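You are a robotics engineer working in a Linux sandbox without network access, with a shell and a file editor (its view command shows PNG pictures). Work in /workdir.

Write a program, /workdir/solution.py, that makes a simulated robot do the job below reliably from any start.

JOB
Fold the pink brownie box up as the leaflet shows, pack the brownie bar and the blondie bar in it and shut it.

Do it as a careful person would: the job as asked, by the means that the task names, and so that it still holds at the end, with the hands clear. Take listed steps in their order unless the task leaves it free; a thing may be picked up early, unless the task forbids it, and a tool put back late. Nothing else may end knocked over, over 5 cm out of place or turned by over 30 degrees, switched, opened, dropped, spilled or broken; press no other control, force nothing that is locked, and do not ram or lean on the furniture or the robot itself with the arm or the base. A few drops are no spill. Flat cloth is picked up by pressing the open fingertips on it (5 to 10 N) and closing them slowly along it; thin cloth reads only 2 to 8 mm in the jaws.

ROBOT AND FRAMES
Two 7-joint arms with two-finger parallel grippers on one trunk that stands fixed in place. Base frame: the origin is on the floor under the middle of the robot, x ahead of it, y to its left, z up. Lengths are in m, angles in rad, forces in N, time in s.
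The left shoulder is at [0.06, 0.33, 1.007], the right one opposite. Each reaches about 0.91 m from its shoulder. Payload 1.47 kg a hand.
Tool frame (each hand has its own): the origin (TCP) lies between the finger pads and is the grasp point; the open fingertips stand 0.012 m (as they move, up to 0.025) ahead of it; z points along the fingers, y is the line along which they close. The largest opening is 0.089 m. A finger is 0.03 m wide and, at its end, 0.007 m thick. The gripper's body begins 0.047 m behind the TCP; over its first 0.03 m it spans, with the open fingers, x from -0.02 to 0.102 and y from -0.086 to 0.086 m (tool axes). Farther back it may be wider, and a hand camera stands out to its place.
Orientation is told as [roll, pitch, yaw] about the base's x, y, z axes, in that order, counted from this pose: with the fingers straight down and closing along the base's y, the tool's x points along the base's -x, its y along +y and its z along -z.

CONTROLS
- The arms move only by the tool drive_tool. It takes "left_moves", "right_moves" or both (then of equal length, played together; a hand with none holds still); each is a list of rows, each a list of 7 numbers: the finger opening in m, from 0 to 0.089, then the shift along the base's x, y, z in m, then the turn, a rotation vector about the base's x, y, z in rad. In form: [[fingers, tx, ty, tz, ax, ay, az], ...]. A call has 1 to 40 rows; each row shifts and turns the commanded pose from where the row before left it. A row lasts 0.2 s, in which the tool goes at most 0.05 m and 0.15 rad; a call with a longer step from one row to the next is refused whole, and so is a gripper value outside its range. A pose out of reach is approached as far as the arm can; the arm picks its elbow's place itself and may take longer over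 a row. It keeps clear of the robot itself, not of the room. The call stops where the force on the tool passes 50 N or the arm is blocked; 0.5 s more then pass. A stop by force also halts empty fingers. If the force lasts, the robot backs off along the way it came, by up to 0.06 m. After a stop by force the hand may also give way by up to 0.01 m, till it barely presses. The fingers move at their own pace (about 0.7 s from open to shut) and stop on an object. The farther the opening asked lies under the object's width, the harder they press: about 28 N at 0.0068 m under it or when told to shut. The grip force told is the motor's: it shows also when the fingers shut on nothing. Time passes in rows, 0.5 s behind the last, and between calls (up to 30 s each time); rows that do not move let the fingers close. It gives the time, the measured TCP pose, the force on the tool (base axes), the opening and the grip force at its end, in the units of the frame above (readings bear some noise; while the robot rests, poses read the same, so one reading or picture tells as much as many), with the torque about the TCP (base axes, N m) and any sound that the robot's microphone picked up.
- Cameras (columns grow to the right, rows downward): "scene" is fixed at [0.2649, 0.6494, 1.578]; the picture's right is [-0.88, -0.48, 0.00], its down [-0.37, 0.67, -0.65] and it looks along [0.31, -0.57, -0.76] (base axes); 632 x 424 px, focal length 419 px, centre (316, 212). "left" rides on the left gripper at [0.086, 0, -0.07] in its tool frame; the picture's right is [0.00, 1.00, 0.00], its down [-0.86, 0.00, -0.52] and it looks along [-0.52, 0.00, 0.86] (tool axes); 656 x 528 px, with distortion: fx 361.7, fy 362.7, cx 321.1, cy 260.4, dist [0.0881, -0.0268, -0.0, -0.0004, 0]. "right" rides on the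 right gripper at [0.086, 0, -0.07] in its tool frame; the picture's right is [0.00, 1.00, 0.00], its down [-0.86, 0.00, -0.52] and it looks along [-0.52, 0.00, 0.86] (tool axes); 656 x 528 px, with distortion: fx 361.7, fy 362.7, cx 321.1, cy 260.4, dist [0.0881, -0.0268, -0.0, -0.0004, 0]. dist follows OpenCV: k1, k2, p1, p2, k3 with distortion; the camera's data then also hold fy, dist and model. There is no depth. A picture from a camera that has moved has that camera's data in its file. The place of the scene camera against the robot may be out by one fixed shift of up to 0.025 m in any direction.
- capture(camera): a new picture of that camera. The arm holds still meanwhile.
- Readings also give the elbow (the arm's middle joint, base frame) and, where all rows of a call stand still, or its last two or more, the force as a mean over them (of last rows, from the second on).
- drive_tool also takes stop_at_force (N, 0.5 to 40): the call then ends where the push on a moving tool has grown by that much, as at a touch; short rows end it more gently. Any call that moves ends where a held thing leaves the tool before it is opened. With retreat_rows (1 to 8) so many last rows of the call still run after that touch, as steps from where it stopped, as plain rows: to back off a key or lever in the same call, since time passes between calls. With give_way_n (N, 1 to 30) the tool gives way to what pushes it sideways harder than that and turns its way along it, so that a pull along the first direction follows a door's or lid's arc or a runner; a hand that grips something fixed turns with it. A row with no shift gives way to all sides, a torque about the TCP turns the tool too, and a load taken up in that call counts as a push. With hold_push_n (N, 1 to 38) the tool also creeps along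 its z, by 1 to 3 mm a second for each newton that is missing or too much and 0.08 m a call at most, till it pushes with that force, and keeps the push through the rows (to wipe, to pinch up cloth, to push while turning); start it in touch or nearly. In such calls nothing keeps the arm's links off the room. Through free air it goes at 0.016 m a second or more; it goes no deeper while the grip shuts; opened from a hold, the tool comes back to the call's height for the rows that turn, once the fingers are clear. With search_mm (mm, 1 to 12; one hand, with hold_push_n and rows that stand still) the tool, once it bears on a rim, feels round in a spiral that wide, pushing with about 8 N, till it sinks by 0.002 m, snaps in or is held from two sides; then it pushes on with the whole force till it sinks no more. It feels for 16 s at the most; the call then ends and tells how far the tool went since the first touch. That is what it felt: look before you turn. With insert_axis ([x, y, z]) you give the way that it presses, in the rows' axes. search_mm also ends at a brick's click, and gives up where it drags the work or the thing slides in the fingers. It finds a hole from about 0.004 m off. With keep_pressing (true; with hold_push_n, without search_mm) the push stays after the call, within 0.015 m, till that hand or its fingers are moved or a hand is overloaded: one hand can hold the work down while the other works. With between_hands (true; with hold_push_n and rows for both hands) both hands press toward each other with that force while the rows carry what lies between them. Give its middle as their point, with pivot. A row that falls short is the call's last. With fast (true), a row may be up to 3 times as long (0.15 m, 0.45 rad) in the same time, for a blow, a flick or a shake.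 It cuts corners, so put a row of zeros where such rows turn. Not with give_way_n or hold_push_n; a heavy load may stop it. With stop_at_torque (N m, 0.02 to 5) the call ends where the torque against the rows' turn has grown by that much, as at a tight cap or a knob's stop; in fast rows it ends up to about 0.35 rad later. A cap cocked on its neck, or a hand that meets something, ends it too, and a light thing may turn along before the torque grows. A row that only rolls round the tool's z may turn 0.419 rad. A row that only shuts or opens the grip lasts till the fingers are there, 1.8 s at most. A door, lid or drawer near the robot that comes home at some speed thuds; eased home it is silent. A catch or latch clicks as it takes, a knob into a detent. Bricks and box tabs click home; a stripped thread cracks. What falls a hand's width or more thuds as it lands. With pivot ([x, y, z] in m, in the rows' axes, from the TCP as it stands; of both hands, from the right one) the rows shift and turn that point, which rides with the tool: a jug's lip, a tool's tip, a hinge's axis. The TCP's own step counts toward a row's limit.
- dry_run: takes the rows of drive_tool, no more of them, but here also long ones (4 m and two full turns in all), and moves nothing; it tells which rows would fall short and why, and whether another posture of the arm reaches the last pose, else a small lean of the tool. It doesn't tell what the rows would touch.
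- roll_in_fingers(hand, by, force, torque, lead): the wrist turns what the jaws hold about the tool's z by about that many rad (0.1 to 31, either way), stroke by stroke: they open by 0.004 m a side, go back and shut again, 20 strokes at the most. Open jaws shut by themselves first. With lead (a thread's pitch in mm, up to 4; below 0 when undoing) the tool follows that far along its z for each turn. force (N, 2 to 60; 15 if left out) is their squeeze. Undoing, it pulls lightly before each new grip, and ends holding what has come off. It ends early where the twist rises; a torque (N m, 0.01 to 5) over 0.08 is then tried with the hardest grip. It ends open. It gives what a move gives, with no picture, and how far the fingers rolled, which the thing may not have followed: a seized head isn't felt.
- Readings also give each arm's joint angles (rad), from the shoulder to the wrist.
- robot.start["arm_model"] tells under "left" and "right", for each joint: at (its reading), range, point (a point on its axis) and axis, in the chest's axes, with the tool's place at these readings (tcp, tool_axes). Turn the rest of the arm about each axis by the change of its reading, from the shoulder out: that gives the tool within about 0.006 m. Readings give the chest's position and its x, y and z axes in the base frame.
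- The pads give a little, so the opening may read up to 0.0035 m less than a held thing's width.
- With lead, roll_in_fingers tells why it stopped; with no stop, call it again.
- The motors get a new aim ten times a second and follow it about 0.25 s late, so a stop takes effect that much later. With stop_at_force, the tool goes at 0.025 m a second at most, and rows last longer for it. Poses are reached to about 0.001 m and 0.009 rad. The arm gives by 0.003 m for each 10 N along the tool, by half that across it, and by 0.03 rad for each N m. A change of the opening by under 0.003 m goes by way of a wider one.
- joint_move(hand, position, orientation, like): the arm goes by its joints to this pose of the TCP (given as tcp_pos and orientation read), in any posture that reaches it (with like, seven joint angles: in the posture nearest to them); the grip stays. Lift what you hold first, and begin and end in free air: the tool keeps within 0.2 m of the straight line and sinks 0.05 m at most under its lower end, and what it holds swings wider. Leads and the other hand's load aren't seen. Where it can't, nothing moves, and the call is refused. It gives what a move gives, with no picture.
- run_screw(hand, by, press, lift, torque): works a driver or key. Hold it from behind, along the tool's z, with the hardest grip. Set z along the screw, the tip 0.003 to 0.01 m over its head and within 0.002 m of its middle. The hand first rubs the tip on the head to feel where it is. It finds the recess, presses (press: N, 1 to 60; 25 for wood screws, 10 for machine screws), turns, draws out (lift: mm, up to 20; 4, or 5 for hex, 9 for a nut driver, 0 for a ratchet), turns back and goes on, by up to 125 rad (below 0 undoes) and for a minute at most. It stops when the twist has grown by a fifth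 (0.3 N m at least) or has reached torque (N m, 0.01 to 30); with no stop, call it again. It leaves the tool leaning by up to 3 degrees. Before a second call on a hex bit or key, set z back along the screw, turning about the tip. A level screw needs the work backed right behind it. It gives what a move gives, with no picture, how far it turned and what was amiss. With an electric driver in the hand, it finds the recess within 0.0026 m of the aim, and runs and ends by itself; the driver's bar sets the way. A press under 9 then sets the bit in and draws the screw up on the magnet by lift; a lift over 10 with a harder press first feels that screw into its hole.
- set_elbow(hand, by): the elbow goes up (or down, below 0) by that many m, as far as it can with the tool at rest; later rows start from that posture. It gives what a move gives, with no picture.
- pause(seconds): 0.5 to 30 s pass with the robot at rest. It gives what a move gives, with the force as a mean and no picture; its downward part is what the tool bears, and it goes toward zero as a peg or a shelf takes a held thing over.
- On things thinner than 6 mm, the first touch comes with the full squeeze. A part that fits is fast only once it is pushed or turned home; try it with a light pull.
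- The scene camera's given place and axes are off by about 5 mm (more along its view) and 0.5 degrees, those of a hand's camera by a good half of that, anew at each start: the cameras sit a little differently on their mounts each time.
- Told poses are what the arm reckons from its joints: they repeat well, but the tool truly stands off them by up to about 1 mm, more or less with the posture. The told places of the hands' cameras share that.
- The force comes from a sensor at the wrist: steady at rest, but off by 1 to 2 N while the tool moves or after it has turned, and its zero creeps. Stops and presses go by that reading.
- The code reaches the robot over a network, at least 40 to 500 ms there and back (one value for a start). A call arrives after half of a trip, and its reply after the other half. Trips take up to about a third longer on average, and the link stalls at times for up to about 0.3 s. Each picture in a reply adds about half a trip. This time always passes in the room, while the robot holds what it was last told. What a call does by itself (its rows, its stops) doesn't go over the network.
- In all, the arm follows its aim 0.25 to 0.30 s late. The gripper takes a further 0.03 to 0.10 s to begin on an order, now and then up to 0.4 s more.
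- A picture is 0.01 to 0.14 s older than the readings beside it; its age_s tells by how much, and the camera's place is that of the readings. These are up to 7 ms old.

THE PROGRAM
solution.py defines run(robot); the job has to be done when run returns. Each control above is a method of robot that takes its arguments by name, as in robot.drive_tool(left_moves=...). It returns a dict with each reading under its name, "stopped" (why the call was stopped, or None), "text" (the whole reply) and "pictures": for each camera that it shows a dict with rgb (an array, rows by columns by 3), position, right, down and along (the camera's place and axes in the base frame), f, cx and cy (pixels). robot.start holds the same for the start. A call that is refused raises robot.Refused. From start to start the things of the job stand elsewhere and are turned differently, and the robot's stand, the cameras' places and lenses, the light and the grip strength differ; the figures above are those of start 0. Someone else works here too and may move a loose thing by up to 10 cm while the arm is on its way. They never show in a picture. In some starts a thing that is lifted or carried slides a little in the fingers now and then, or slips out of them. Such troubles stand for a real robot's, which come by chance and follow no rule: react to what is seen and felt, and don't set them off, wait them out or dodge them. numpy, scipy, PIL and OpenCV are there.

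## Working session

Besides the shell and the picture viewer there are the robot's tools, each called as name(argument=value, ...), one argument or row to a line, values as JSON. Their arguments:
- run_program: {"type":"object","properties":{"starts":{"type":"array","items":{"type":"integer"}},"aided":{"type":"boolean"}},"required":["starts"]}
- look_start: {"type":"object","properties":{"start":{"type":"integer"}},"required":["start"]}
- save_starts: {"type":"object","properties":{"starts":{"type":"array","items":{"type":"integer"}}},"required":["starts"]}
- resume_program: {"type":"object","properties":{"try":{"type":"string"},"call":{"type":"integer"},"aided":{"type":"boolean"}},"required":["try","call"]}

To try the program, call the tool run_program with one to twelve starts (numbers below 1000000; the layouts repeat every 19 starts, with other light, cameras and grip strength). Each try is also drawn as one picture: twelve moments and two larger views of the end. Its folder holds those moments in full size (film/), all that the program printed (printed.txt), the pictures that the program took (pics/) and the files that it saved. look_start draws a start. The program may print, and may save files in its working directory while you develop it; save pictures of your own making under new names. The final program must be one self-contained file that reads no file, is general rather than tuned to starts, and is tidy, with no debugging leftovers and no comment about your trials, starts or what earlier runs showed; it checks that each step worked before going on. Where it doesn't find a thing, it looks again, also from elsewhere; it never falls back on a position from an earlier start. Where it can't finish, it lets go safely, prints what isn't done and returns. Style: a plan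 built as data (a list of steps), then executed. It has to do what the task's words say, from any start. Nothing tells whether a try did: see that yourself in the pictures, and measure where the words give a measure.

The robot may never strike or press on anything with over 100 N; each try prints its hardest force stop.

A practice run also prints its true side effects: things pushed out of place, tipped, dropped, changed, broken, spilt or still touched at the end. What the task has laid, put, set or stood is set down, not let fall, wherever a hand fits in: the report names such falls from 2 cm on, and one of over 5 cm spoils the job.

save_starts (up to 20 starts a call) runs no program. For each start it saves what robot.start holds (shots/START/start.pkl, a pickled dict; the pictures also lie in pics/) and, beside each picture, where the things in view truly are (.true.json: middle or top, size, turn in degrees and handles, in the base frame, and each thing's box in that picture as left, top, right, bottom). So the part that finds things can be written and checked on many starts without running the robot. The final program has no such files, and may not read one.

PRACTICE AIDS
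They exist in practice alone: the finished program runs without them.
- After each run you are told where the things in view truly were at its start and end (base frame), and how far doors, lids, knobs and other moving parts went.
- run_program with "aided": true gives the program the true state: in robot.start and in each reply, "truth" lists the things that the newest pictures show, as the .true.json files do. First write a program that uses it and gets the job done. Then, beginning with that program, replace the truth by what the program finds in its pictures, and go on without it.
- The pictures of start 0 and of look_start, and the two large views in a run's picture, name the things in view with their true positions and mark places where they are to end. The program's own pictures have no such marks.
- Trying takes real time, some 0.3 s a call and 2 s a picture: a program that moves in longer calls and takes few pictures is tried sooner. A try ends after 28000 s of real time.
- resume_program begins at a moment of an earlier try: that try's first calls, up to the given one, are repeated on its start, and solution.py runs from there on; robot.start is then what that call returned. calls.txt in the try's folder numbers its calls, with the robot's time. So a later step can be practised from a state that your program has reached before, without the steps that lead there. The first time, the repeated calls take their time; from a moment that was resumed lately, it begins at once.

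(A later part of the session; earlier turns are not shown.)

```bash
cd /workdir && cat dev/parts/p4_job.py
```

```text
# ---------------------------------------------------------------- the job

READY = {"left": (vec(410, 200, 0), (1.3, -0.3, -0.8, 2.0, 0.0, 1.3, -2.6)),
         "right": (vec(410, -200, 0), (0.1, -0.3, 0.3, 2.0, 0.0, 1.3, -2.6))}
PARKED = {"left": Pose(vec(0, 170, 190), ACROSS, 60), "right": Pose(vec(-20, -130, 170), turn(Z, -20), 60)}
EASIEST_X = 490.0
UPRIGHT_REACH = 690.0
PAD_GIVE = 0.05


class Job:
    """The skills, and what is known of the things."""

    def __init__(self, robot):
        self.rig = Rig(robot)
        self.cameras = {name: Camera() for name in ("scene", *HANDS)}
        self.box = make_box()
        self.bars = {name: make_bar(name) for name in ("brownie", "blondie")}
        self.table_edge = self.leaflet = self.place = None
        self.locked = False

    # ---- moving

    def go(self, **ways):
        self.rig.go(self.box.frame, **ways)

    def pose(self, hand):
        return self.rig.pose(hand, self.box.frame)

    def over(self, hand, goal, height):
        """Waypoints up to the height and across to above the goal."""
        here = self.pose(hand)
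        return [here.moved(0 * Z), here.moved(Z * max(0, height - here.tip[2])), goal.moved(Z * max(0, height - goal.tip[2]))]

    def hop(self, hand, goal, height):
        return self.over(hand, goal, height) + [goal]

    def park(self):
        self.rise(110)
        for hand in ("right", "left"):
            self.go(**{hand: self.over(hand, PARKED[hand], PARKED[hand].tip[2] * (hand == "left"))})

    def rise(self, height):
        self.go(**{hand: self.over(hand, self.pose(hand), height)[:2] for hand in HANDS})

    def hold(self, hand, spot, force, height=70):
        """Presses the card down at the spot."""
        here = self.pose(hand)
        if not here.push.any() or np.linalg.norm(here.tip - spot.tip) > 6:
            self.go(**{hand: self.over(hand, spot, height)})
            self.look()
            self.go(**{hand: pressing(spot, force)})

    # ---- looking

    def views(self, *names):
        links = np.vstack([arm.links() for arm in self.rig.arms.values()])
        return [View(self.cameras[name], self.rig.robot.capture(camera=name)["pictures"][name], links)
                for name in names or self.cameras]

    def look(self, expected=None):
        """Finds the box anew, and the angles of the parts that are expected to have turned."""
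        box, views, before = self.box, self.views(), self.box.frame
        track(box, views, expected or {})
        if apart(before, box.frame) > 15:
            raise Trouble("the box has moved")

    def survey(self):
        """Finds the blank, the table, the leaflet and the bars, and learns how the cameras sit."""
        rig, box = self.rig, self.box
        self.glance()
        middle = box.frame.out(vec(0, 60, 200)) - 45 * X
        middle[0] = max(middle[0], 410)
        aside = Pose(vec(min(middle[0], 560), middle[1] - 310, middle[2]), turn(Z, -20), 88.9)
        around = []
        for yaw in (20, 110, 200, 290):
            rig.go(BASE, left=[Pose(middle, turn(Z, yaw), 88.9)], right=[aside])
            around += self.views("left")
        others = self.views("right", "scene")
        box.state.update(search(box, around[-1:], 120, range(-30, 31, 3))[1])
        calibrate(box, around, {"x": 30, "y": 30, "z": 30, "yaw": 5})
        self.touch_table()
        calibrate(box, around, {"x": 10, "y": 10, "yaw": 2})
        for view in others:
            calibrate(box, [view], {})
        self.table_edge = find_table_edge(box, around[1:])
        self.leaflet = find_leaflet(box, around + others)
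        for bar in self.bars.values():
            bar.state.update(zip("xyz", box.frame.origin + vec(0, -250, 16)))
            if not find_bar(bar, around + others, 320):
                raise Trouble(f"the {bar.name} is not to be seen")

    def glance(self):
        """Brings the arms into their working posture and finds the blank roughly."""
        height = max(self.rig.pose(hand).tip[2] for hand in HANDS)
        for width in (1.0, 1.7):
            for hand, (point, posture) in READY.items():
                self.rig.swing(hand, Pose(point * (1, width, 1) + height * Z, UPRIGHT, 88.9), posture)
            self.cameras = {name: Camera() for name in self.cameras}
            if any(find_blank(self.box, *self.views(name)) > 0.55 for name in self.cameras):
                return
        raise Trouble("the blank is not to be seen")

    def touch_table(self):
        """Takes the table's height from a fingertip that presses on the blank."""
        spot = resting_pose(0, 40, ACROSS)
        self.go(left=[spot.moved(25 * Z)])
        unloaded = self.rig.force("left")[2]
        for depth in range(4, 20, 3):
            self.go(left=[spot.moved(-depth * Z, step=6)])
            force = self.rig.force("left")[2] - unloaded
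            if force > 5:
                self.box.state["z"] = self.rig.tip("left")[2] - CARD + PAD_GIVE * force
                self.go(left=[spot.moved(25 * Z)])
                return
        raise Trouble("the table is not where it was seen")

    # ---- placing the box

    def choose_place(self, yaw, least_y, front, overhang):
        """A frame for the box that both hands reach: on the table, short of the leaflet and with the front
        clear of the bars' slab. The near edge, this far out, lies well on or well off the table."""
        x = max(self.table_edge + 85, min(EASIEST_X, self.leaflet - 195))
        if abs(x - overhang - self.table_edge) < 8:
            x = self.table_edge + overhang - 10
        slab = np.vstack([bar.frame.out(ground(0 * Z, 70, 10)[2:-2].reshape(-1, 3)) for bar in self.bars.values()])
        for y in np.arange(least_y, 320, 5):
            place = Frame(vec(x, y, self.box.state["z"]), yaw)
            across, along, _ = place.into(slab).T
            if np.all(along < np.interp(np.abs(across), *front)):
                break
        return place

    def place_blank(self):
        self.place = self.choose_place(-8, 150, ((85, 135, 150), (-205, -160, 300)), 118)
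        self.bring()

    def place_tray(self):
        self.place = self.choose_place(-2, 100, ((95, 150, 170), (-105, -60, 300)), 102)
        self.bring()

    def bring(self):
        """Slides the box to its place."""
        for tolerance in (14, 14, 18, 22, 26, 35):
            if apart(self.box.frame, self.place) < tolerance:
                return
            if self.locked:
                self.pull()
            else:
                self.drag()
            self.box.state.update(zip("xyz", self.place.origin), yaw=self.place.yaw)
            self.rise(110)
            track(self.box, self.views(), {})
        raise Trouble("the box does not slide into place")

    def drag(self):
        """Slides the blank under the pressing fingertips of both hands."""
        frame, flat = self.box.frame, self.box.state["near side"] < 10
        inboard = np.clip(self.table_edge + 35 - frame.out(155 * Y)[0], 0, 50)
        spots = {"right": resting_pose(0, -105 if flat else -30, turn(Z, -20 - max(0, frame.yaw)) * lean(-Y, 15)),
                 "left": resting_pose(inboard, 155, ACROSS)}
        self.go(**{hand: self.over(hand, spot, 30 if flat else 100) for hand, spot in spots.items()})
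        self.look()
        self.go(**{hand: pressing(spot, 12) for hand, spot in spots.items()})
        self.rig.go(BASE, **{hand: carried(self.pose(hand), self.box.frame, self.place, 1.2) for hand in HANDS})

    def pull(self):
        """Slides the tray by its front wall."""
        grip = Pose(vec(0, -78, 30), UPRIGHT, 30)
        self.go(left=self.over("left", PARKED["left"], 150), right=self.over("right", grip, 70))
        self.look()
        self.go(right=[grip, replace(grip, gap=6), replace(grip, gap=6)])
        way = carried(self.pose("right"), self.box.frame, self.place)
        self.rig.go(BASE, right=way + way[-1:] * 2 + [replace(way[-1], gap=30)] * 2)

    # ---- folding

    def stroke(self, hand, panel, stations):
        """Runs a stroke while the other hand braces the card against it; gives the force at its end."""
        hold, poses = self.pose(OTHER[hand]), panel.stroke(stations)
        brace = [replace(hold, push=hold.push[2] * Z - 0.6 * (pose.push @ panel.inward) * panel.inward) for pose in poses]
        self.go(**{hand: poses, OTHER[hand]: brace})
        return self.rig.force(hand)

    def pry(self, part, panel):
        """Raises a short panel off the table by the friction of a pad pushed against its edge."""
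        for squeeze in (14, 14, 18):
            if self.box.state[part] > 12:
                return
            self.go(left=[panel.pad(*touch_edge(0)[0])])
            loaded = self.stroke("left", panel, touch_edge(squeeze) + [(angle, -2, 0, 8, squeeze, 0.31 * squeeze) for angle in (14, 60)])
            free = self.stroke("left", panel, [(60, 0, 0, 8, 0, 0), (50, 10, 0, 8, 0, 0), (22, 12, 0, 8, 0, 0)])
            self.look({part: 24 if np.linalg.norm(loaded - free) > 2 else 0})
        if self.box.state[part] <= 12:
            raise Trouble("its edge does not come off the table")

    def crease(self, panel, angle, seconds):
        """Bends a half-raised panel to the angle and holds it there; it springs about half of the way back."""
        stations = [(22, 10, 9, 8, 0, 0), (22, 0, 9, 8, 0, 0), (40, -1, 9, 8, 3, 3), (70, 0, 9, 8, 0, 4)]
        self.stroke("left", panel, stations + [(angle, 0, 9, 5, 0, 4)] * (1 + seconds * 5))
        self.go(left=[panel.pad(now, 0, 9, 5, 0, 0) for now in np.linspace(angle - 15, angle * 0.4, 6)]
                + [panel.pad(angle * 0.4, 0, 9, 5, 0, 0).moved(45 * Z)])

    def fold_side(self, side):
        panel = Panel(vec(76, 22, 0) * (side, 1, 1), -side * X, 46, ACROSS)
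        self.go(left=self.over("left", panel.pad(*touch_edge(0)[0]), 70))
        self.hold("right", resting_pose(-35 * side, -22, lean(-Y, 30)), 28, 25)
        self.pry(SIDES[side] + " side", panel)
        self.crease(panel, 135, 6)

    def fold_ear(self, side, end):
        """Sweeps an ear of a raised side round and holds it bent back, so that it stays square."""
        hand, wrist = ("left", ALONG) if end > 0 else ("right", UPRIGHT)

        def at(angle, off=0.0):
            along, normal = vec(-side * sin(angle), end * cos(angle), 0), vec(side * cos(angle), end * sin(angle), 0)
            stand_off = HALF + off + np.abs(normal) @ vec(15, 7, 0)
            return Pose(vec(80 * side, 78 * end, 16) + np.interp(angle, (0, 60), (45, 34)) * along + stand_off * normal,
                        lean(end * Y, 12) * wrist, 0.0)
        self.go(**{hand: self.over(hand, at(0, 14), 70)})
        if end > 0:
            self.hold("right", resting_pose(0, -35, lean(-Y, 25)), 15, 25)
        else:
            self.hold_tray()
        sweep = [at(angle) for angle in np.linspace(0, 163, 14)]
        self.go(**{hand: [at(0, 14)] * 2 + sweep + sweep[-1:] * 18})
        self.go(**{hand: [at(angle) for angle in (145, 120, 95, 70)] + [at(70).moved(55 * Z)]})

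    def hold_tray(self):
        self.hold("left", resting_pose(0, 35, lean(Y, 15) * ACROSS), 25)

    def raise_front(self):
        panel = Panel(-81.5 * Y, Y, 99.5, UPRIGHT)
        self.go(right=self.over("right", panel.pad(*touch_edge(0)[0]), 90))
        self.hold_tray()
        self.go(right=[panel.pad(*touch_edge(0)[0])])
        self.stroke("right", panel, touch_edge(7) + [(6, -2, 0, 8, 7, 0.4), (17, -3, 0, 8, 7, 1), (2, -2, 0, 8, 7, 0), (2, 6, 0, 8, 0, 0)])
        self.stroke("right", panel, touch_edge(5) + [(15, -3, 2, 25, 5, 1), (40, -3, 9, 25, 0, 2)])
        self.stroke("right", panel, [(45, -3, 9, 25, 0, 2), (55, -2, 9, 20, 0, 2), (75, -2, 9, 8, 0, 2)] + [(94, -2, 9, 8, 0, 2)] * 8)
        self.go(right=[panel.pad(now, 0, 9, 8, 0, 0) for now in np.linspace(80, 35, 4)] + [panel.pad(35, 0, 9, 8, 0, 0).moved(58 * Z)])

    def lock_front(self):
        """Rolls the inner wall over the ears and clicks its tabs home, while the left hand
        bears on the back ears, which keeps the sides upright."""
        ears = Pose(vec(0, 82, 52), ACROSS, 88.9, step=6)
        self.go(left=self.hop("left", ears.moved(12 * Z), 75))
        self.go(left=[ears, replace(ears, push=-6 * Z), Pose(vec(0, 82, 43), ACROSS, 77, -6 * Z, 5),
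                      Pose(vec(0, 82, 36.5), ACROSS, 77, -11 * Z, 5)])
        self.look({"near side": 91, "far side": 91})
        self.rig.heard = ""
        self.go(right=self.hop("right", rolling_pose(30, 0, 52), 110) + [rolling_pose(wall, 0, 34) for wall in range(45, 91, 9)])
        for bends in (range(10, 91, 10), (100, 110), (120, 130), (140, 150)):
            self.go(right=[rolling_pose(90, bend, np.interp(bend, (0, 70, 180), (34, 41, 39))) for bend in bends])
        for station in ((-49, 12, 4), (-52, 6, 8), (-56, 6, 8), (-60, 8, 8, 0), (-66, 9, 8, 0), (-72, 10, 6, 0), (-74, 10, 0, 0),
                        (-74, 7, 0, 0), (-74, 7, 0, 0, 10), (-74, 6, 6, 0, 12), (-74, 5, 10, 0, 12)):
            self.go(right=[pinching_pose(*station)])
        self.go(right=[Pose(vec(0, -78, 8), UPRIGHT, 24)])
        self.go(right=[Pose(vec(0, -78, 65), UPRIGHT, 24), Pose(vec(0, -76, 60), UPRIGHT, 0)])
        self.go(right=[Pose(vec(0, -76, 51), UPRIGHT, 0, -force * Z, 4) for force in (3, 8, 14, 22, 32, 32, 32)])
        self.go(right=[Pose(vec(0, -76, 80), UPRIGHT, 0)], left=[self.pose("left").moved(50 * Z)])
        self.locked = "click" in self.rig.heard
        if not self.locked:
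            raise Trouble("the tabs did not click")

    def fold_wing(self, side):
        """Bends a wing only to upright: it has to stay springy, since its friction is what keeps the lid shut."""
        panel = Panel(vec(71.8 * side, 235, 0), -side * X, 37.9, ACROSS)
        self.make_way(panel)
        self.hold("right", resting_pose(35, 190, lean(-Y, 30)) if side < 0 else resting_pose(-10, 185, turn(Z, -25) * lean(-Y, 30)), 28, 75)
        self.pry(SIDES[side] + " wing", panel)
        self.crease(panel, 92, 0)

    def make_way(self, panel):
        """Draws the right hand back over the tray and takes the left one to a panel of the lid."""
        self.go(right=self.over("right", Pose(vec(0, np.clip(self.pose("right").tip[1], 0, 90), 80), lean(-Y, 20), 0), 75))
        self.go(left=self.over("left", panel.pad(*touch_edge(0)[0]), 70))

    def fold_flap(self):
        panel = Panel(282.3 * Y, -Y, 39.2, ALONG)
        self.make_way(panel)
        self.hold("right", resting_pose(0, 190, lean(-Y, 30)), 28, 75)
        self.pry("flap", panel)
        panel = replace(panel, gap=0.0, lead=-6.5)
        self.go(left=self.hop("left", panel.pad(22, 10, 9, 8, 0, 0), 32))
        self.crease(panel, 150, 5)

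    def raise_back(self):
        """Starts the back wall's crease by turning the lid at its near wing, then pushes the lid over."""
        lid = Panel(81.5 * Y, -Y, 201, ACROSS, 0.0, -15.0)

        def on_wing(angle, gap):
            point = lid.hinge + vec(-71.8 - 0.3 * gap, 0, HALF) + 115 * lid.radial(angle) + 14 * lid.tangent(angle)
            return Pose(point, lean(Y, 20 - angle) * ACROSS, gap)
        self.hold("right", resting_pose(0, 10, lean(-Y, 25)), 25, 75)
        if self.box.state["back wall"] < 20:
            self.go(left=self.hop("left", on_wing(0, 48), 70))
            self.go(left=[on_wing(0, 48), on_wing(0, 0)])
            self.go(left=[on_wing(angle, 0) for angle in range(0, 55, 6)] + [on_wing(54, 0)] * 15)
            self.go(left=[on_wing(angle, 0) for angle in (46, 38, 30)] + [on_wing(30, 48)])
        self.go(left=self.hop("left", lid.pad(11, 15, 22, 25, 0, 0), 135))
        self.stroke("left", lid, [(11, 15, 22, 25, 0, 0), (11, 1, 22, 25, 0, 0), (55, 1, 25, 25, 0, 0), (80, 0, 25, 25, 0, 0)])
        self.stroke("left", lid, [(80, 0, 25, 25, 0, 0)] + [(104, 0, 25, 25, 0, 0)] * 20)
        self.go(left=[lid.pad(now, 3, 25, 25, 0, 0) for now in range(90, 15, -10)])

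    # ---- packing and shutting

    def grip_on(self, bar):
        """The right hand's pose round a bar, in the bar's frame; for a far bar it leans toward the shoulder."""
        frame = bar.frame
        toward = (self.rig.arms["right"].points[1] * 1e3 - frame.origin) * (1, 1, 0)
        tilt = np.clip((np.linalg.norm(toward) - UPRIGHT_REACH) / 4.5, 0, 25)
        rot = lean(toward, tilt) * turn(Z, (frame.yaw + 195) % 180 - 195)
        return Pose(frame.origin - (4 - 0.3 * tilt) * Z, rot, 70).within(frame)

    def see_bar(self, bar):
        if not find_bar(bar, self.views(), 320):
            raise Trouble(f"the {bar.name} is not to be seen")

    def pack(self, name):
        rig, bar = self.rig, self.bars[name]
        for _ in range(3):
            before = bar.frame
            self.go(right=self.over("right", self.grip_on(bar).out_of(bar.frame).within(self.box.frame), 80))
            self.see_bar(bar)
            if apart(before, bar.frame) < 30:
                break
        grip, frame = self.grip_on(bar), bar.frame
        rig.go(frame, right=[grip.moved(35 * Z), replace(grip, step=20)])
        grip = replace(grip, gap=38)
        rig.go(frame, right=[grip] * 2)
        if not 36 < rig.opening("right") < 50:
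            raise Trouble("the bar is not in the fingers")
        other = next(self.box.frame.into(each.frame.origin) for each in self.bars.values() if each is not bar)
        side = -1 if np.abs(other).max() < 75 and other[0] > 0 else 1
        turned = np.degrees(grip.rot.as_euler("zyx")[0])
        bed = grip.out_of(Frame(vec(30 * side, 0, CARD + BAR[2] / 2), -90 + 180 * round(turned / 180)))
        rig.carrying = True
        start = self.pose("right").moved(28 * Z)
        way = bed.tip - start.tip
        short = max(0, 1 - 145 / np.abs(start.tip[:2]).max())
        brink = replace(start, tip=start.tip + short * way * (1, 1, 0))
        self.go(right=[start, brink, bed.moved((brink.tip - bed.tip) * (1, 1, 0) + 57 * Z), bed.moved(57 * Z), bed.moved(10 * Z), replace(bed, step=4)])
        rig.carrying = False
        self.go(right=[replace(bed, gap=53)] * 2)
        self.go(right=[bed.moved(70 * Z, gap=53), Pose(vec(0, -40, 130), turn(Z, -20), 88.9)])
        bar.state.update(zip("xyz", self.box.frame.out(vec(30 * side, 0, CARD + BAR[2] / 2))), yaw=self.box.frame.yaw + 90)
        self.see_bar(bar)

    def shut_lid(self):
        """Brings the lid over with both wings squeezed in, tucks the flap behind the front wall and presses it home."""
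        back = Panel(vec(64, 81.5, 0), -Y, 201, ACROSS, 76.0, -15.0)
        lid = replace(back, hinge=vec(64, 81.5, 48), length=153)
        slanted = lean(-Y, 25)
        self.hold("right", Pose(vec(0, -73, 52.5), slanted, 0), 20, 80)
        self.stroke("left", back, [(20, 5, 25, 25, 0, 0), (30, 1, 25, 25, 0, 0), (90, 0, 33, 25, 0, 0)])
        self.stroke("left", lid, [(90, 0, 33, 25, 0, 0), (122, 0, 33, 28, 0, 0)])
        self.go(left=[cupping_pose(122, 100)],
                right=self.over("right", Pose(vec(-125, -75, 80), lean(-Y, 10), 0), 80) + [poking_pose(122, 120).moved(0 * Z), poking_pose(122, 100)])
        self.look({"back wall": 90, "lid": 31})
        squeeze = [(122, 90, 1), (122, 80, 4), (122, 73, 7), (122, 67.5, 11), (122, 67.5, 11)]
        lower = [(angle, 67.5, 11) for angle in range(126, 159, 4)]
        for stations in (squeeze, lower, [(158, 90)]):
            self.go(left=[cupping_pose(*station) for station in stations], right=[poking_pose(*station) for station in stations])
        self.look({"lid": 67, "near wing": 88, "far wing": 88})
        self.go(left=[cupping_pose(163, 90, 0, 5)], right=[Pose(vec(-110, -105, 70), UPRIGHT, 0), Pose(vec(0, -105, 57), slanted, 0)])
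        self.go(right=[Pose(vec(0, -76, 56), slanted, 0, step=8)])
        self.go(left=[cupping_pose(170, 90, 0, 5)], right=[Pose(vec(0, -79, 56), slanted, 0, step=1)])
        self.go(right=[Pose(vec(0, -130, 80), slanted, 0)])
        for angle in (175, 180, 182):
            self.go(left=[cupping_pose(angle, 90, 0, 5)])
        self.park()


# ---------------------------------------------------------------- the plan

@dataclass
class Step:
    """A skill with its arguments, and the angles at which it leaves the box's parts."""
    title: str
    skill: object
    arguments: tuple = ()
    leaves: dict = field(default_factory=dict)


PLAN = [
    Step("find the blank and the bars", Job.survey),
    Step("slide the blank to where both hands reach it", Job.place_blank),
    Step("fold the near side up", Job.fold_side, (-1,), {"near side": 78}),
    Step("fold the far side up", Job.fold_side, (1,), {"far side": 78}),
    Step("turn the far back ear in", Job.fold_ear, (1, 1), {"far back ear": 90}),
    Step("turn the near back ear in", Job.fold_ear, (-1, 1), {"near back ear": 90}),
    Step("turn the far front ear in", Job.fold_ear, (1, -1), {"far front ear": 90}),
    Step("turn the near front ear in", Job.fold_ear, (-1, -1), {"near front ear": 90}),
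    Step("fold the front wall up", Job.raise_front, (), {"front wall": 44}),
    Step("roll the inner wall over and lock it", Job.lock_front, (), {"front wall": 90, "wall top": 90, "inner wall": 90}),
    Step("slide the tray to where both hands reach the lid", Job.place_tray),
    Step("fold the near wing up", Job.fold_wing, (-1,), {"near wing": 48}),
    Step("fold the far wing up", Job.fold_wing, (1,), {"far wing": 48}),
    Step("fold the flap up", Job.fold_flap, (), {"flap": 92}),
    Step("fold the back wall up", Job.raise_back, (), {"back wall": 41, "lid": 6}),
    Step("pack the brownie bar", Job.pack, ("brownie",)),
    Step("pack the blondie bar", Job.pack, ("blondie",)),
    Step("shut the lid", Job.shut_lid, (), {"lid": 90}),
]


def carry_out(job, step):
    step.skill(job, *step.arguments)
    if step.leaves:
        job.look(step.leaves)
```

```bash
cd /workdir && cat dev/brief.py; cat dev/vlib.py; cat dev/reach.py; wc -l dev/fake.py; cat runs/043_start0/log.txt | tail -110 | cut -c1-230
```

```text
# brief.py run-glob : one line per step with worst vision error, angles, troubles
import sys,glob,re,numpy as np
for d in sorted(glob.glob(f'/workdir/runs/{sys.argv[1]}*')):
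    o=d.split('/')[-1]
    for blk in open(d+'/log.txt').read().split('STEP ')[1:]:
        E=[list(map(float,m[0].split()))[:2]+[float(m[1])] for m in re.findall(r'(?:SEE|SURVEY).*?ERR\[(.*?)\](\S+)',blk)]
        A=dict(re.findall(r' ([A-Z]{2,3})=(-?\d+)',blk)); o+=f" |{blk.split()[0]}:"
        if E:
            w=max(E,key=lambda e:np.hypot(e[0],e[1])+3*abs(e[2]))
            if np.hypot(w[0],w[1])+3*abs(w[2])>2.5 or blk[0]=='0': o+='(%g,%g,%g)'%tuple(w)
        o+=''.join(k+v for k,v in A.items() if len(A)<4)+''.join(' !'+t[:50] for t in re.findall(r'TROUBLE (.*)',blk))+'T'*blk.count('USED TRUTH')
    print(o)
import pickle,json,time,sys,glob
exec(open('/workdir/dev/parts/p1_motion.py').read()+open('/workdir/dev/parts/p2_vision.py').read())
np.set_printoptions(precision=1,suppress=True,linewidth=200)
def overlay(v,rgb,things,k=1):
    im=cv2.resize(np.ascontiguousarray(rgb[:,:,::-1]),None,fx=k,fy=k,interpolation=cv2.INTER_CUBIC)
    for t in things:
        P=t.points(); px=(v.project(P)[0]+.5)*k-.5
        for f in v.silhouette(t,P)[1]:
            if len(f)>2: cv2.polylines(im,[(np.clip(px[f],-9999,9999)*8).astype('i4')],True,(255,80,0),1,cv2.LINE_AA,3)
        _,a,b=v.edges(t,3)[0].debug
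        for p in a: cv2.circle(im,tuple(((p+.5)*k).astype(int).tolist()),1,(0,255,0),-1)
        for p in b: cv2.circle(im,tuple(((p+.5)*k).astype(int).tolist()),2,(0,0,255),-1)
    return im
def sheet(ims,cols,path='/workdir/m.png',k=1):
    h=max(i.shape[0] for i in ims); w=max(i.shape[1] for i in ims); W=np.zeros((h*-(-len(ims)//cols),w*cols,3),'u1')
    for n,i in enumerate(ims): W[n//cols*h:,n%cols*w:][:i.shape[0],:i.shape[1]]=i if i.ndim==3 else i[...,None]
    cv2.imwrite(path,cv2.resize(W,None,fx=k,fy=k,interpolation=cv2.INTER_AREA))
def looks(run):
    d=glob.glob(f'/workdir/runs/{run}')[0]; st=pickle.load(open('/workdir/shots/%d/start.pkl'%(int(d.split('start')[-1])%19),'rb'))
    files=[f for f in sorted(glob.glob(d+'/pics/*.png'),key=lambda f:int(f.split('/')[-1].split('_')[0])) if '/000_' not in f]; out=[]
    L=list(map(eval,open(d+'/looks.txt'))); files=files[len(files)-sum(len(l['pics']) for l in L):]
    for l in L:
        A=[Arm(h,st) for h in HANDS]
        for a in A: a.joints=vec(*l['q'][a.name])
        l['links']=np.vstack([a.links() for a in A]); l['files']={c:files.pop(0) for c in l['pics']}; out.append(l)
        assert all(c in f for c,f in l['files'].items())
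    return out
def pic(f):
    p=json.load(open(f[:-4]+'.json')); p['rgb']=cv2.imread(f)[:,:,::-1].copy(); return p
def cams(l): return {n:Camera(vec(*m),None if w is None else np.float32(w)) for n,(m,w) in l['job']['cams'].items()}
# whole plan on the kinematic stand-in: python3 reach.py "[layouts]" [c]
from fake import *
import glob,clear
exec(''.join(open(f).read() for f in sorted(glob.glob('parts/p[0-8]*.py'))))
np.set_printoptions(precision=2,suppress=True,linewidth=200)
L=pickle.load(open('layouts.pkl','rb'))
def seq(n,parked=False):
    global track,find_blank,calibrate,find_table_edge,find_leaflet,find_bar,search
    l=L[n]; f=Fake(n); job=Job(f); Job.views=lambda s,*a:[None]*max(1,len(a))
    def track(b,v,e,*a): b.state.update(e); return True
    def find_blank(b,v): b.state.update(zip(('x','y','z','yaw'),l['box'])); return 1
    calibrate=lambda *a:None; search=lambda *a:(1,{}); find_table_edge=lambda *a:l['edge']; find_leaflet=lambda *a:l['leaflet']
    def find_bar(b,*a):
        if f.tag.startswith('0'): b.state.update(l['bars'][b.name])
        return True
    Job.touch_table=lambda s:s.go(left=[resting_pose(0,40,ACROSS).moved(25*Z)])
    f.pl=[]
    for i,st in enumerate(PLAN):
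        f.tag=f'{i}{st.skill.__name__[-5:]}'
        if parked and i: job.park()
        st.skill(job,*st.arguments); job.box.state.update(st.leaves)
        if 'place' in st.skill.__name__: f.pl.append(job.place.origin[:2].round().tolist())
    return f
import os; exec(os.environ.get('X',''))
for n in eval(sys.argv[1]):
    f=seq(n,'p' in sys.argv[-1]); print(n,round(f.t),f.pl,end=' ')
    E={}
    for h in f.H:
        for t,r in f.rec:
            q=r[h]['q']; m=np.minimum(q-f.K[h].lim[:,0],f.K[h].lim[:,1]-q)
            for k,c,v in(('err',r[h]['err']>1.5,r[h]['err']),('str',q[3]<.7,-q[3]*100),('j%d'%(m.argmin()+1),m.min()<.04,-m.min()*100),('elb',r[h]['P'][3,2]<1000,-r[h]['P'][3,2])):
                if c: k=f'{t}:{h[0]}{k}'; E[k]=max(E.get(k,-9999),round(v))
    print(' '.join(f'{k}={abs(v)}' for k,v in E.items()))
    if 'q' in sys.argv[-1]:
        for h in f.H: Q=np.array([r[h]['q'] for t,r in f.rec]); print('  ',h[0],Q.min(0),Q.max(0),round(min(r[h]['P'][3,2] for t,r in f.rec)))
    if 'c' in sys.argv[-1]:
        G={}; last=None
        for t,r in f.rec:
            P=[Pose(r[h]['t']+r[h]['R'][:,2]*tip_length(r[h]['g']),Rotation.from_matrix(r[h]['R']@DOWN),r[h]['g']) for h in f.H]; k=np.r_[P[0].tip,P[1].tip]
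            if np.linalg.norm(P[0].tip-P[1].tip)>260 or last is not None and np.abs(k-last).max()<6: continue
            last=k; G[t]=min(G.get(t,999),clear.gap(*P)[0])
        print({k:v for k,v in G.items() if v<40})
38 dev/fake.py
282 #149 make_way l[-107.6 236 65.5]g30 F[-0 -3 -1]
285 #150 hold r[35.5 190.6 74.4]g0 F[-0 0 -0]
  SEE at[490.6 101.2 783.7]-2.0 ERR[-1.   0.8 -0.1]0.1 {} (array([161, 138,  68]), array([187, 143,  70]))
290 #154 hold r[36.2 190.9 3.6]g0 F[-4 -6 28]
292 #155 pry l[-108 236.4 3.5]g30 F[-0 -3 -1] rF[-1 -2 26]
296 #156 stroke l[-81.6 236.5 26.9]g32 F[-14 -1 6] r[36.5 190.8 3.8]g0 F[5 -1 26] LW=47
299 #157 stroke l[-106.4 236.1 15.7]g29 F[-0 -3 -2] r[36.4 191 3.7]g0 F[-1 -1 26] LW=21
  SEE at[489.1 102.2 783.7]-2.4 ERR[-2.3  1.2 -0.1]-0.1 {'near wing': 22} (array([138,  58,  49]), array([157,  59,  50]))
305 #161 stroke l[-59.7 236.5 27.3]g30 F[-4 -3 0] r[36.4 190.3 3.7]g0 F[2 0 26] LW=84
308 #162 crease l[-90.9 236.6 55.6]g29 F[-0 -3 -1] rF[2 -0 26] LW=42
  SEE at[489.2 101.9 783.7]-2.4 ERR[-2.2  0.9 -0.1]-0.0 {'near wing': 43} (array([120, 101,  48]), array([126, 104,  50]))
STEP 12 fold the far wing up
313 #166 make_way r[0.8 90.4 79.9]g0 F[1 1 0]
316 #167 make_way l[102.3 237.1 65.9]g29 F[0 -3 -2]
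319 #168 hold r[-9.1 185.8 74.8]g0 F[0 1 0]
  SEE at[490.6 101.7 783.7]-2.2 ERR[-0.8  0.6 -0.1]0.1 {} (array([152, 129,  83]), array([157, 136,  87]))
323 #172 hold r[-8.3 186.4 3.1]g0 F[-3 -5 29]
325 #173 pry l[101.9 235.7 3.2]g29 F[0 -3 -2] rF[1 2 25]
330 #174 stroke l[78.3 237 33]g33 F[15 -1 10] r[-9.7 186.6 3.3]g0 F[-6 -0 26] RW=52
332 #175 stroke l[101.1 236.4 16.5]g30 F[0 -3 -2] r[-9.7 186.5 3.3]g0 F[-0 0 26] RW=24
  SEE at[491.5 102.3 783.7]-1.5 ERR[-0.9  0.9 -0.1]0.4 {'far wing': 23} (array([148,  54,  53]), array([160,  54,  53]))
338 #179 stroke l[55.4 236.2 28.2]g31 F[5 -2 -0] r[-8.4 186 3.3]g0 F[-3 -1 26] RW=97
341 #180 crease l[84.2 236.2 55.9]g30 F[-0 -3 -2] rF[-3 -2 26] RW=48
  SEE at[491.6 102.1 783.7]-1.5 ERR[-0.7  0.7 -0.1]0.4 {'far wing': 47} (array([147, 104,  58]), array([155, 105,  58]))
STEP 13 fold the flap up
346 #184 make_way r[-1 92.5 80.6]g0 F[0 1 0]
350 #185 make_way l[-2.5 317.8 65.8]g30 F[-0 -4 -2]
352 #186 hold r[1 191.1 75.6]g0 F[0 0 1]
  SEE at[492.3 102.  783.7]-1.3 ERR[-0.   0.6 -0.1]0.6 {} (array([39, 70, 88]), array([71, 71, 90]))
356 #190 hold r[0.8 191.1 3.4]g0 F[-2 -3 27]
358 #191 pry l[-2.9 317.2 3.6]g30 F[-0 -4 -2] rF[0 -0 26]
363 #192 stroke l[-0.6 291.1 32.6]g33 F[1 10 9] r[0.9 191 3.4]g0 F[1 -6 25] FL=50
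365 #193 stroke l[-2.4 317.2 17]g30 F[-0 -4 -2] r[0.9 191 3.4]g0 F[-0 -1 26] FL=22
  SEE at[516.  100.5 783.7]3.3 ERR[23.6 -0.6 -0.1]5.1 {'flap': 23} (array([ 0, 31, 36]), array([21, 45, 54]))
  USED TRUTH
370 #197 fold_flap l[-2.9 335.6 4.2]g0 F[-0 -4 -2] rF[-0 -1 26]
381 #199 stroke l[-3.1 263.8 11.6]g0 F[1 -3 0] r[-0.7 191.3 3.4]g0 F[0 -1 25] FL=158
384 #200 crease l[-3 310.6 65.4]g0 F[-0 -4 -2] rF[1 -1 25] FL=93
  SEE at[491.5 102.6 783.7]-1.5 ERR[-0.6  0.8 -0.1]0.5 {'flap': 93} (array([20, 95, 55]), array([38, 96, 55]))
STEP 14 fold the back wall up
390 #204 hold r[0.7 10.7 75.2]g0 F[1 0 0]
  SEE at[490.7 102.4 783.7]-1.5 ERR[-1.4  0.6 -0.1]0.5 {} (array([ 61,  95, 171]), array([ 92,  96, 174]))
394 #208 hold r[0.5 11.1 3.2]g0 F[-1 -1 23]
398 #209 raise_back l[-89.1 198.1 10.3]g48 F[-0 -3 -2] rF[0 1 22]
400 #210 raise_back l[-69.8 198.4 18.4]g3 F[1 -4 13] rF[1 1 21] LW=89
406 #211 raise_back l[-73.7 142.9 100.1]g3 F[-1 3 4] rF[-0 -0 23] BW=43 LID=11
408 #212 raise_back l[-88.5 175.6 66.2]g48 F[0 -3 -1] rF[-1 -1 22] BW=13 LID=-1 LW=51
411 #213 raise_back l[-2.5 300 11]g0 F[0 -2 -2] rF[-1 -1 23]
415 #214 stroke l[-3.1 128.5 163.8]g0 F[0 -2 -2] r[-0.5 10.6 3.1]g0 F[-1 -0 23] BW=72 LID=11
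421 #215 stroke l[-3.1 55.6 162.2]g0 F[1 -2 -2] r[-0.4 10.6 3.1]g0 F[-0 -1 23] RBE=90 BW=90 LID=18
424 #216 raise_back l[-3.1 278.5 35.8]g0 F[-0 -3 -2] rF[-1 -1 23] BW=41 LID=6
  SEE at[490.4 102.2 783.7]-0.9 ERR[-1.4  0.6 -0.1]-0.1 {'back wall': 41, 'lid': 6} (array([98, 24, 83]), array([123,  33,  84]))
STEP 15 pack the brownie bar
431 #220 pack r[255 -227.1 80.4]g70 F[-0 1 1]
  BAR brownie True [ 740.2 -131.5  799.7] -92 ERR[-1.8  0.5 -0.3]0 tilt0
435 #224 pack r[253.8 -228.4 19.5]g72 F[-1 1 4]
437 #225 pack r[254.7 -228.9 16.9]g39 F[-1 2 5]
441 #226 pack r[29.9 1.2 13.8]g39 F[-2 0 4]
442 #227 pack r[29.9 1.4 10.3]g53 F[-0 1 1]
446 #228 pack r[0.4 -40.3 130.5]g89 F[0 1 1]
  BAR brownie False [520.4 101.8 796.5] 89 ERR[-0.6  0.8 -0.5]0 tilt0
TROUBLE the brownie is not to be seen
449 #232 rise l[0.2 278.6 106.4]g0 F[0 -3 -2] r[-0 -39.4 130.4]g89 F[0 1 1]
451 #233 park r[-19.9 -129.3 170.7]g60 F[0 1 0]
454 #234 park l[-2.4 172.6 185.8]g60 F[0 -2 -2]
  SEE at[490.6 102.5 783.7]-0.8 ERR[-1.2  0.9 -0.1]-0.1 {} (array([222, 209, 102]), array([238, 231, 103]))
STEP 15 pack the brownie bar
461 #238 pack r[30 1.2 80.9]g70 F[-1 1 1]
  BAR brownie True [518.6 104.6 796.5] 89 ERR[-2.4  3.6 -0.5]0 tilt0
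465 #242 pack r[34.8 6.5 25.8]g76 F[3 2 9]
466 #243 pack r[28.3 7 15.2]g40 F[-2 2 9] BW=40
469 #244 pack r[31.7 1.6 17.2]g38 F[-2 -1 11]
470 #245 pack r[30.4 1.7 14]g54 F[-3 -1 8] RS=90
474 #246 pack r[0.2 -39.2 130.9]g89 F[0 1 1]
  BAR brownie True [517.8 103.1 796.5] 89 ERR[-2.2  0.1  0.5]0 tilt0
STEP 16 pack the blondie bar
479 #250 pack r[164.1 -226.9 80.5]g70 F[-1 1 1]
  BAR blondie True [ 680.7 -124.6  799.7] -92 ERR[-2.3  0.4 -0.3]-0 tilt0
482 #254 pack r[192.8 -223 80.6]g70 F[-1 2 1]
  BAR blondie True [ 681.3 -124.7  799.7] -92 ERR[-1.7  0.3 -0.3]-0 tilt0
486 #258 pack r[193.8 -223.7 13.4]g70 F[-0 2 1]
488 #259 pack r[194.4 -223.5 15]g43 F[-1 2 3]
493 #260 pack r[-29 1.2 12.3]g43 F[-0 1 2]
494 #261 pack r[-28.9 0.9 11.5]g53 F[-0 1 3]
498 #262 pack r[1.3 -39.1 131]g89 F[-0 1 1]
  BAR blondie True [461.1 104.  796.5] 89 ERR[-0.9  1.  -0.5]-0 tilt0
STEP 17 shut the lid
502 #266 hold r[-0.1 -70.8 81.4]g0 F[0 1 0]
  SEE at[488.1 104.7 783.7]-0.6 ERR[-1.6  1.3 -0.1]-0.1 {} (array([217, 223, 181]), array([237, 241, 184]))
506 #270 hold r[0.1 -71.5 51.1]g0 F[1 1 15]
511 #271 stroke l[60.3 98.7 158.8]g76 F[0 -3 -2] r[0 -71.5 51]g0 F[1 2 15] BW=9 LID=2
513 #272 stroke l[61.2 34.6 140.1]g76 F[0 -3 -2] r[0 -71.6 51]g0 F[1 1 15]
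516 #273 shut_lid l[62.5 25.4 134.7]g76 F[0 -3 -2] r[-112.7 3.6 131]g0 F[1 -0 0]
  SEE at[488.6 104.5 783.7]-0.6 ERR[-1.6  0.8 -0.1]0.2 {'back wall': 98, 'lid': 21} (array([ 88,  23, 135]), array([166,  51, 173]))
520 #277 shut_lid l[24.5 23.7 132.3]g76 F[0 -3 -2] r[-73.4 2.1 131.7]g0 F[1 0 0]
523 #278 shut_lid l[24.5 -18.3 80.9]g76 F[0 -3 -2] r[-73.5 -31.3 70.2]g0 F[0 0 0]
524 #279 shut_lid l[52.7 -15.5 83.4]g76 F[0 -3 -2] r[-103.5 -28.7 69.8]g0 F[1 0 0]
  SEE at[489.2 105.1 783.7]-0.4 ERR[-1.   1.5 -0.1]0.3 {'lid': 78, 'near wing': 80, 'far wing': 88} (array([226, 212, 127]), array([318, 241, 161]))
529 #283 shut_lid l[50.8 -18.7 68.3]g76 F[0 -3 -2] r[1.6 -104.3 57.3]g0 F[0 0 0]
531 #284 shut_lid r[1.9 -74.5 57.3]g0 F[0 0 0]
533 #285 shut_lid l[51.3 -20.8 55.6]g76 F[0 -3 -2] r[1.2 -78.6 56.9]g0 F[1 0 0]
534 #286 shut_lid r[1.3 -129.5 81.1]g0 F[1 1 0]
535 #287 shut_lid l[50.7 -21.2 47]g76 F[0 -3 -2]
537 #288 shut_lid l[50.9 -21 37.1]g76 F[0 -2 -2]
538 #289 shut_lid l[51.1 -20.2 32.9]g76 F[0 -3 -2]
539 #290 rise l[50.4 -20.7 104.6]g76 F[0 -3 -2] r[1.5 -129.4 110.8]g0 F[0 1 0]
542 #291 park r[-18 -129.5 170.9]g60 F[0 0 0]
544 #292 park l[-3.5 172.5 185.3]g60 F[0 -3 -2] FL=75
  SEE at[484.8 222.5 783.7]1.6 ERR[ -6.7 118.7  -0.1]2.3 {'lid': 92} (array([52, 36,  2]), array([221, 175,  25]))
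  USED TRUTH
```

```bash
cd /workdir && sed -n '/^STEP 1 /,/^STEP 2 /p' runs/043_start9/log.txt | cut -c1-260; echo ......; sed -n '/^STEP 13 /,$p' runs/043_start9/log.txt | cut -c1-260
```

```text
STEP 1 slide the blank to where both hands reach it
29 #17 drag l[-0.3 155 30.5]g0 F[0 -0 0] r[-0 -104.8 29.7]g0 F[0 -0 0]
  SEE at[368.9 222.7 784.5]10.6 ERR[-1.1  0.   0.7]-0.1 {} (array([122,  94,  62]), array([122,  97,  62]))
32 #21 drag l[-0.5 155.2 2.4]g0 F[-2 0 14] r[0.1 -105.3 2.4]g0 F[2 0 9]
34 #22 drag l[54.4 156.1 2.8]g0 F[-0 0 1] r[28.1 -102.8 3.1]g0 F[1 -1 1] stops so far: 1, the hardest at 50 N stopped in row 7 (left hand): the force on the tool passed its limit at 50 N (the readings are from after the stop); the commanded pose is now the mea
TROUBLE stopped in row 7 (left hand): the force on the tool passed its limit at 50 N (the readings are from after the stop); the commanded pose is now the measured one
36 #23 rise l[54.2 156.6 109]g0 F[0 0 0] r[27.5 -102.9 108.7]g0 F[0 -0 -0] stops so far: 1, the hardest at 50 N
37 #24 park r[-20 -130.1 169.3]g60 F[1 -0 0] stops so far: 1, the hardest at 50 N
40 #25 park l[0.4 170 189.2]g60 F[0 0 0] stops so far: 1, the hardest at 50 N
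  SEE at[404.9 231.8 784.5]6.1 ERR[-0.3 -0.4  0.7]-0.0 {} (array([227, 197, 111]), array([227, 199, 111]))
43 #29 drag l[0.1 155.1 29.3]g0 F[0 -0 1] r[-0.8 -105 29.5]g0 F[0 -0 0] stops so far: 1, the hardest at 50 N
  SEE at[404.4 231.9 784.5]6.0 ERR[-0.9 -0.3  0.7]0.0 {} (array([112,  93,  64]), array([118,  95,  66]))
46 #33 drag l[-0.4 155.4 2.5]g0 F[-2 1 13] r[-0.9 -104.8 2.3]g0 F[-0 -0 11] stops so far: 1, the hardest at 50 N
50 #34 drag l[146.8 160.2 3.1]g0 F[-6 1 14] r[70.5 -90.1 2.2]g0 F[-2 -1 10] stops so far: 1, the hardest at 50 N
52 #35 rise l[24 161.4 110.2]g0 F[0 0 1] r[10.6 -100 108.4]g0 F[0 -0 -0] stops so far: 1, the hardest at 50 N
  SEE at[499.4 254.2 784.5]-7.4 ERR[-1.1 -0.9  0.7]-0.1 {} (array([174, 166, 100]), array([181, 167, 100]))
STEP 1 slide the blank to where both hands reach it
STEP 2 fold the near side up
......
STEP 13 fold the flap up
320 #192 make_way r[-0.9 89.9 79.6]g0 F[-0 0 -1] stops so far: 1, the hardest at 50 N
323 #193 make_way l[0.2 317.4 69]g30 F[0 0 1] stops so far: 1, the hardest at 50 N
325 #194 hold r[-0.3 189.7 75.1]g0 F[0 0 -0] stops so far: 1, the hardest at 50 N
  SEE at[490.  149.7 784.5]-1.7 ERR[-1.   0.2  0.7]-0.1 {} (array([149,  71,  90]), array([227,  73,  90]))
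328 #198 hold r[-0.7 190.2 2.4]g0 F[-4 -6 27] stops so far: 1, the hardest at 50 N
330 #199 pry l[-0 316.8 7.9]g30 F[0 0 1] rF[-1 -1 26] stops so far: 1, the hardest at 50 N
334 #200 stroke l[0.1 288.4 35.6]g32 F[1 11 11] r[-0.6 190.2 2.4]g0 F[-1 -6 24] FL=57 stops so far: 1, the hardest at 50 N
337 #201 stroke l[0.3 316 20.5]g30 F[0 0 1] r[-0.6 190.1 2.4]g0 F[-2 -4 26] FL=26 stops so far: 1, the hardest at 50 N
  SEE at[490.3 149.7 784.5]-1.6 ERR[-1.1 -0.2  0.7]-0.0 {'flap': 25} (array([101,  53,  51]), array([175,  54,  55]))
340 #205 fold_flap l[0.1 334.5 8.7]g0 F[0 0 1] rF[-1 -1 25] stops so far: 1, the hardest at 50 N
351 #207 stroke l[-0.2 262 15.1]g0 F[-0 1 3] r[-0.5 190.2 2.4]g0 F[-1 -2 25] WT=91 FL=153 stops so far: 1, the hardest at 50 N
354 #208 crease l[-0.3 308.7 69.7]g0 F[-0 1 1] rF[-1 -1 24] FL=72 stops so far: 1, the hardest at 50 N
  SEE at[490.2 150.5 784.5]-1.5 ERR[-1.3  0.5  0.7]0.3 {'flap': 82} (array([106,  54,  50]), array([174,  99,  53]))
STEP 14 fold the back wall up
359 #212 hold r[-1.4 11 74.7]g0 F[-0 -0 -1] stops so far: 1, the hardest at 50 N
  SEE at[489.8 150.1 784.5]-1.7 ERR[-1.5  0.6  0.7]-0.1 {} (array([117,  54, 169]), array([173,  98, 171]))
362 #216 hold r[-1.1 10.9 2.5]g0 F[-2 -3 22] stops so far: 1, the hardest at 50 N
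366 #217 raise_back l[-85.7 196.7 15.5]g48 F[0 1 1] rF[-0 -1 22] stops so far: 1, the hardest at 50 N
368 #218 raise_back l[-68.4 197.5 21.3]g3 F[0 1 0] LW=88 stops so far: 2, the hardest at 50 N stopped in row 3 (right hand): the force on the tool passed its limit at 50 N (the readings are from after the stop); the commanded pose is now the me
TROUBLE stopped in row 3 (right hand): the force on the tool passed its limit at 50 N (the readings are from after the stop); the commanded pose is now the measured one
370 #219 rise l[-68.5 197.3 109.6]g3 F[0 1 1] r[-0 9.8 107.6]g0 F[-0 0 -0] tilt37 LW=52 stops so far: 2, the hardest at 50 N
372 #220 park r[-18.9 -131.2 168.5]g60 F[-0 0 -1] tilt37 stops so far: 2, the hardest at 50 N
375 #221 park l[0.3 170.1 189.7]g60 F[0 0 0] stops so far: 2, the hardest at 50 N
  SEE at[430.6 165.6 784.5]-0.4 ERR[-1.8  0.1  0.7]-0.0 {} (array([260, 183,  83]), array([277, 196,  84]))
378 #225 pull l[-0.1 170.1 189.5]g60 F[0 0 1] r[1.1 -78.9 67.9]g30 F[-1 0 -1] stops so far: 2, the hardest at 50 N
  SEE at[431.3 165.8 784.5]-0.2 ERR[-1.1  0.4  0.7]0.2 {} (array([157, 189, 151]), array([181, 192, 153]))
382 #229 pull r[0.8 -79.2 28]g10 F[-0 -0 -1] IW=89 stops so far: 2, the hardest at 50 N
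386 #230 pull r[57.6 -95.2 28.2]g30 F[-0 0 -1] LW=35 stops so far: 2, the hardest at 50 N
387 #231 rise l[-64.8 183.3 189.4]g60 F[0 0 1] r[0.7 -79.3 108.4]g30 F[-1 0 -1] stops so far: 2, the hardest at 50 N
  SEE at[490.2 149.  784.5]-1.6 ERR[-0.7  0.6  0.7]0.4 {} (array([152, 205, 176]), array([181, 218, 177]))
STEP 14 fold the back wall up
390 #235 hold r[0.9 8.8 72.5]g0 F[0 -0 -1] stops so far: 2, the hardest at 50 N
  SEE at[490.1 149.  784.5]-1.7 ERR[-0.9  0.6  0.7]0.3 {} (array([ 99, 187, 163]), array([158, 206, 165]))
394 #239 hold r[1.2 8.4 2.4]g0 F[-3 -4 25] stops so far: 2, the hardest at 50 N
396 #240 raise_back l[-87.3 196.4 15.1]g48 F[0 0 1] rF[-1 -2 25] stops so far: 2, the hardest at 50 N
397 #241 raise_back l[-63.3 196.6 25]g4 F[6 -3 18] rF[1 -1 24] LW=87 stops so far: 2, the hardest at 50 N
403 #242 raise_back l[-72.4 138.4 101.9]g3 F[0 1 0] rF[-0 1 23] BW=45 LID=7 LW=89 stops so far: 2, the hardest at 50 N
405 #243 raise_back l[-87.2 174.3 71.1]g48 F[-0 -0 1] rF[-0 0 24] BW=14 LID=-1 LW=51 stops so far: 2, the hardest at 50 N
408 #244 raise_back l[-0.5 298.9 15.2]g0 F[0 1 0] rF[-1 0 24] stops so far: 2, the hardest at 50 N
412 #245 stroke l[-0.7 127.7 168.5]g0 F[0 1 1] r[0.9 9.8 2.4]g0 F[-0 1 23] BW=73 LID=10 stops so far: 2, the hardest at 50 N
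418 #246 stroke l[-0.5 54.4 166.5]g0 F[-0 1 0] r[0.9 9.7 2.4]g0 F[-1 0 24] BW=91 LID=18 stops so far: 2, the hardest at 50 N
421 #247 raise_back l[-0.9 277.5 40.8]g0 F[0 0 1] rF[-1 -0 24] BW=41 LID=6 stops so far: 2, the hardest at 50 N
  SEE at[489.7 149.7 784.5]-1.4 ERR[-1.5 -0.4  0.7]0.1 {'back wall': 41, 'lid': 9} (array([42, 30, 82]), array([128,  41,  82]))
STEP 15 pack the brownie bar
426 #251 pack r[-129.6 -215.2 77.6]g70 F[0 -1 -1] stops so far: 2, the hardest at 50 N
  BAR brownie True [352.6 -58.8 800.5] -76 ERR[-1.4  0.2  0.5]1 tilt0
429 #255 pack r[-131.1 -213.5 10]g70 F[0 0 -0] stops so far: 2, the hardest at 50 N
430 #256 pack r[-130.9 -212.7 9.8]g40 F[0 -0 -2] stops so far: 2, the hardest at 50 N
434 #257 pack r[31.1 -1.6 6.6]g40 F[0 0 -2] stops so far: 2, the hardest at 50 N
435 #258 pack r[31.1 -1.5 7.1]g53 F[0 0 -1] stops so far: 2, the hardest at 50 N
438 #259 pack r[1.7 -42.4 128.2]g89 F[0 0 -1] stops so far: 2, the hardest at 50 N
  BAR brownie True [520.9 147.1 797.3] 89 ERR[-0.1  0.1  0.3]-0 tilt0
STEP 16 pack the blondie bar
442 #263 pack r[-42.5 -191.4 78.3]g70 F[0 0 -0] stops so far: 2, the hardest at 50 N
  BAR blondie True [439.8 -38.1 800.5] -77 ERR[-2.2  0.9  0.5]0 tilt0
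444 #267 pack r[-43.7 -190.5 10.3]g70 F[0 0 -1] stops so far: 2, the hardest at 50 N
446 #268 pack r[-43.7 -190.9 10.8]g43 F[0 0 -2] stops so far: 2, the hardest at 50 N
450 #269 pack r[-27.9 -2.2 7.5]g43 F[0 0 -1] stops so far: 2, the hardest at 50 N
451 #270 pack r[-27.9 -2 7.6]g52 F[1 -0 -1] stops so far: 2, the hardest at 50 N
454 #271 pack r[1.3 -42.3 128.4]g89 F[-0 0 -1] stops so far: 2, the hardest at 50 N
  BAR blondie False [459.7 150.4 797.3] 89 ERR[-2.3  1.4  0.3]-0 tilt0
TROUBLE the blondie is not to be seen
457 #275 rise l[2.2 277.1 110.4]g0 F[0 0 1] r[1.6 -42.4 128.3]g89 F[-0 0 -1] stops so far: 2, the hardest at 50 N
458 #276 park r[-18.4 -132.2 167.1]g60 F[0 1 -1] stops so far: 2, the hardest at 50 N
461 #277 park l[-0.2 171.2 189.5]g60 F[0 1 1] stops so far: 2, the hardest at 50 N
  SEE at[490.  149.1 784.5]-1.4 ERR[-1.  -0.6  0.7]0.1 {} (array([183, 236, 132]), array([203, 247, 134]))
STEP 16 pack the blondie bar
466 #281 pack r[-29 -1.4 78.6]g70 F[0 0 -1] stops so far: 2, the hardest at 50 N
  BAR blondie True [460.3 147.1 797.3] 89 ERR[-1.7 -1.9  0.3]-0 tilt0
469 #285 pack r[-29.7 2.2 22.8]g76 F[-6 -0 18] stops so far: 2, the hardest at 50 N
471 #286 pack r[-27.5 1.8 21.2]g43 F[-2 2 16] stops so far: 2, the hardest at 50 N
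474 #287 pack r[-21.9 -1 17.9]g40 F[4 -1 12] stops so far: 2, the hardest at 50 N
476 #288 pack r[-22.8 -0.8 14.3]g56 F[5 0 7] stops so far: 2, the hardest at 50 N
479 #289 pack r[0.7 -41.6 128.5]g88 F[-1 0 -1] stops so far: 2, the hardest at 50 N
  BAR blondie True [478.3 152.4 797.3] 87 ERR[-1.7 -0.6  1.3]0 tilt0
STEP 17 shut the lid
482 #293 hold r[0.3 -74.4 78.7]g0 F[0 0 -1] stops so far: 2, the hardest at 50 N
  SEE at[529.9 151.2 784.5]-2.5 ERR[-1.5 -0.3  0.7]0.0 {} (array([  0, 202, 196]), array([112, 219, 200]))
TROUBLE the box has moved
485 #297 rise l[-43.7 167.4 190]g60 F[0 0 1] r[-38.1 -78.2 108.3]g0 F[0 -0 -1] stops so far: 2, the hardest at 50 N
487 #298 park r[-19.2 -131.7 169.2]g60 F[0 -0 -0] stops so far: 2, the hardest at 50 N
489 #299 park l[-0.4 170.2 190.1]g60 F[0 0 1] stops so far: 2, the hardest at 50 N
  SEE at[530.2 151.  784.5]-2.4 ERR[-1.  -0.6  0.7]0.1 {} (array([144, 226, 139]), array([211, 242, 140]))
```

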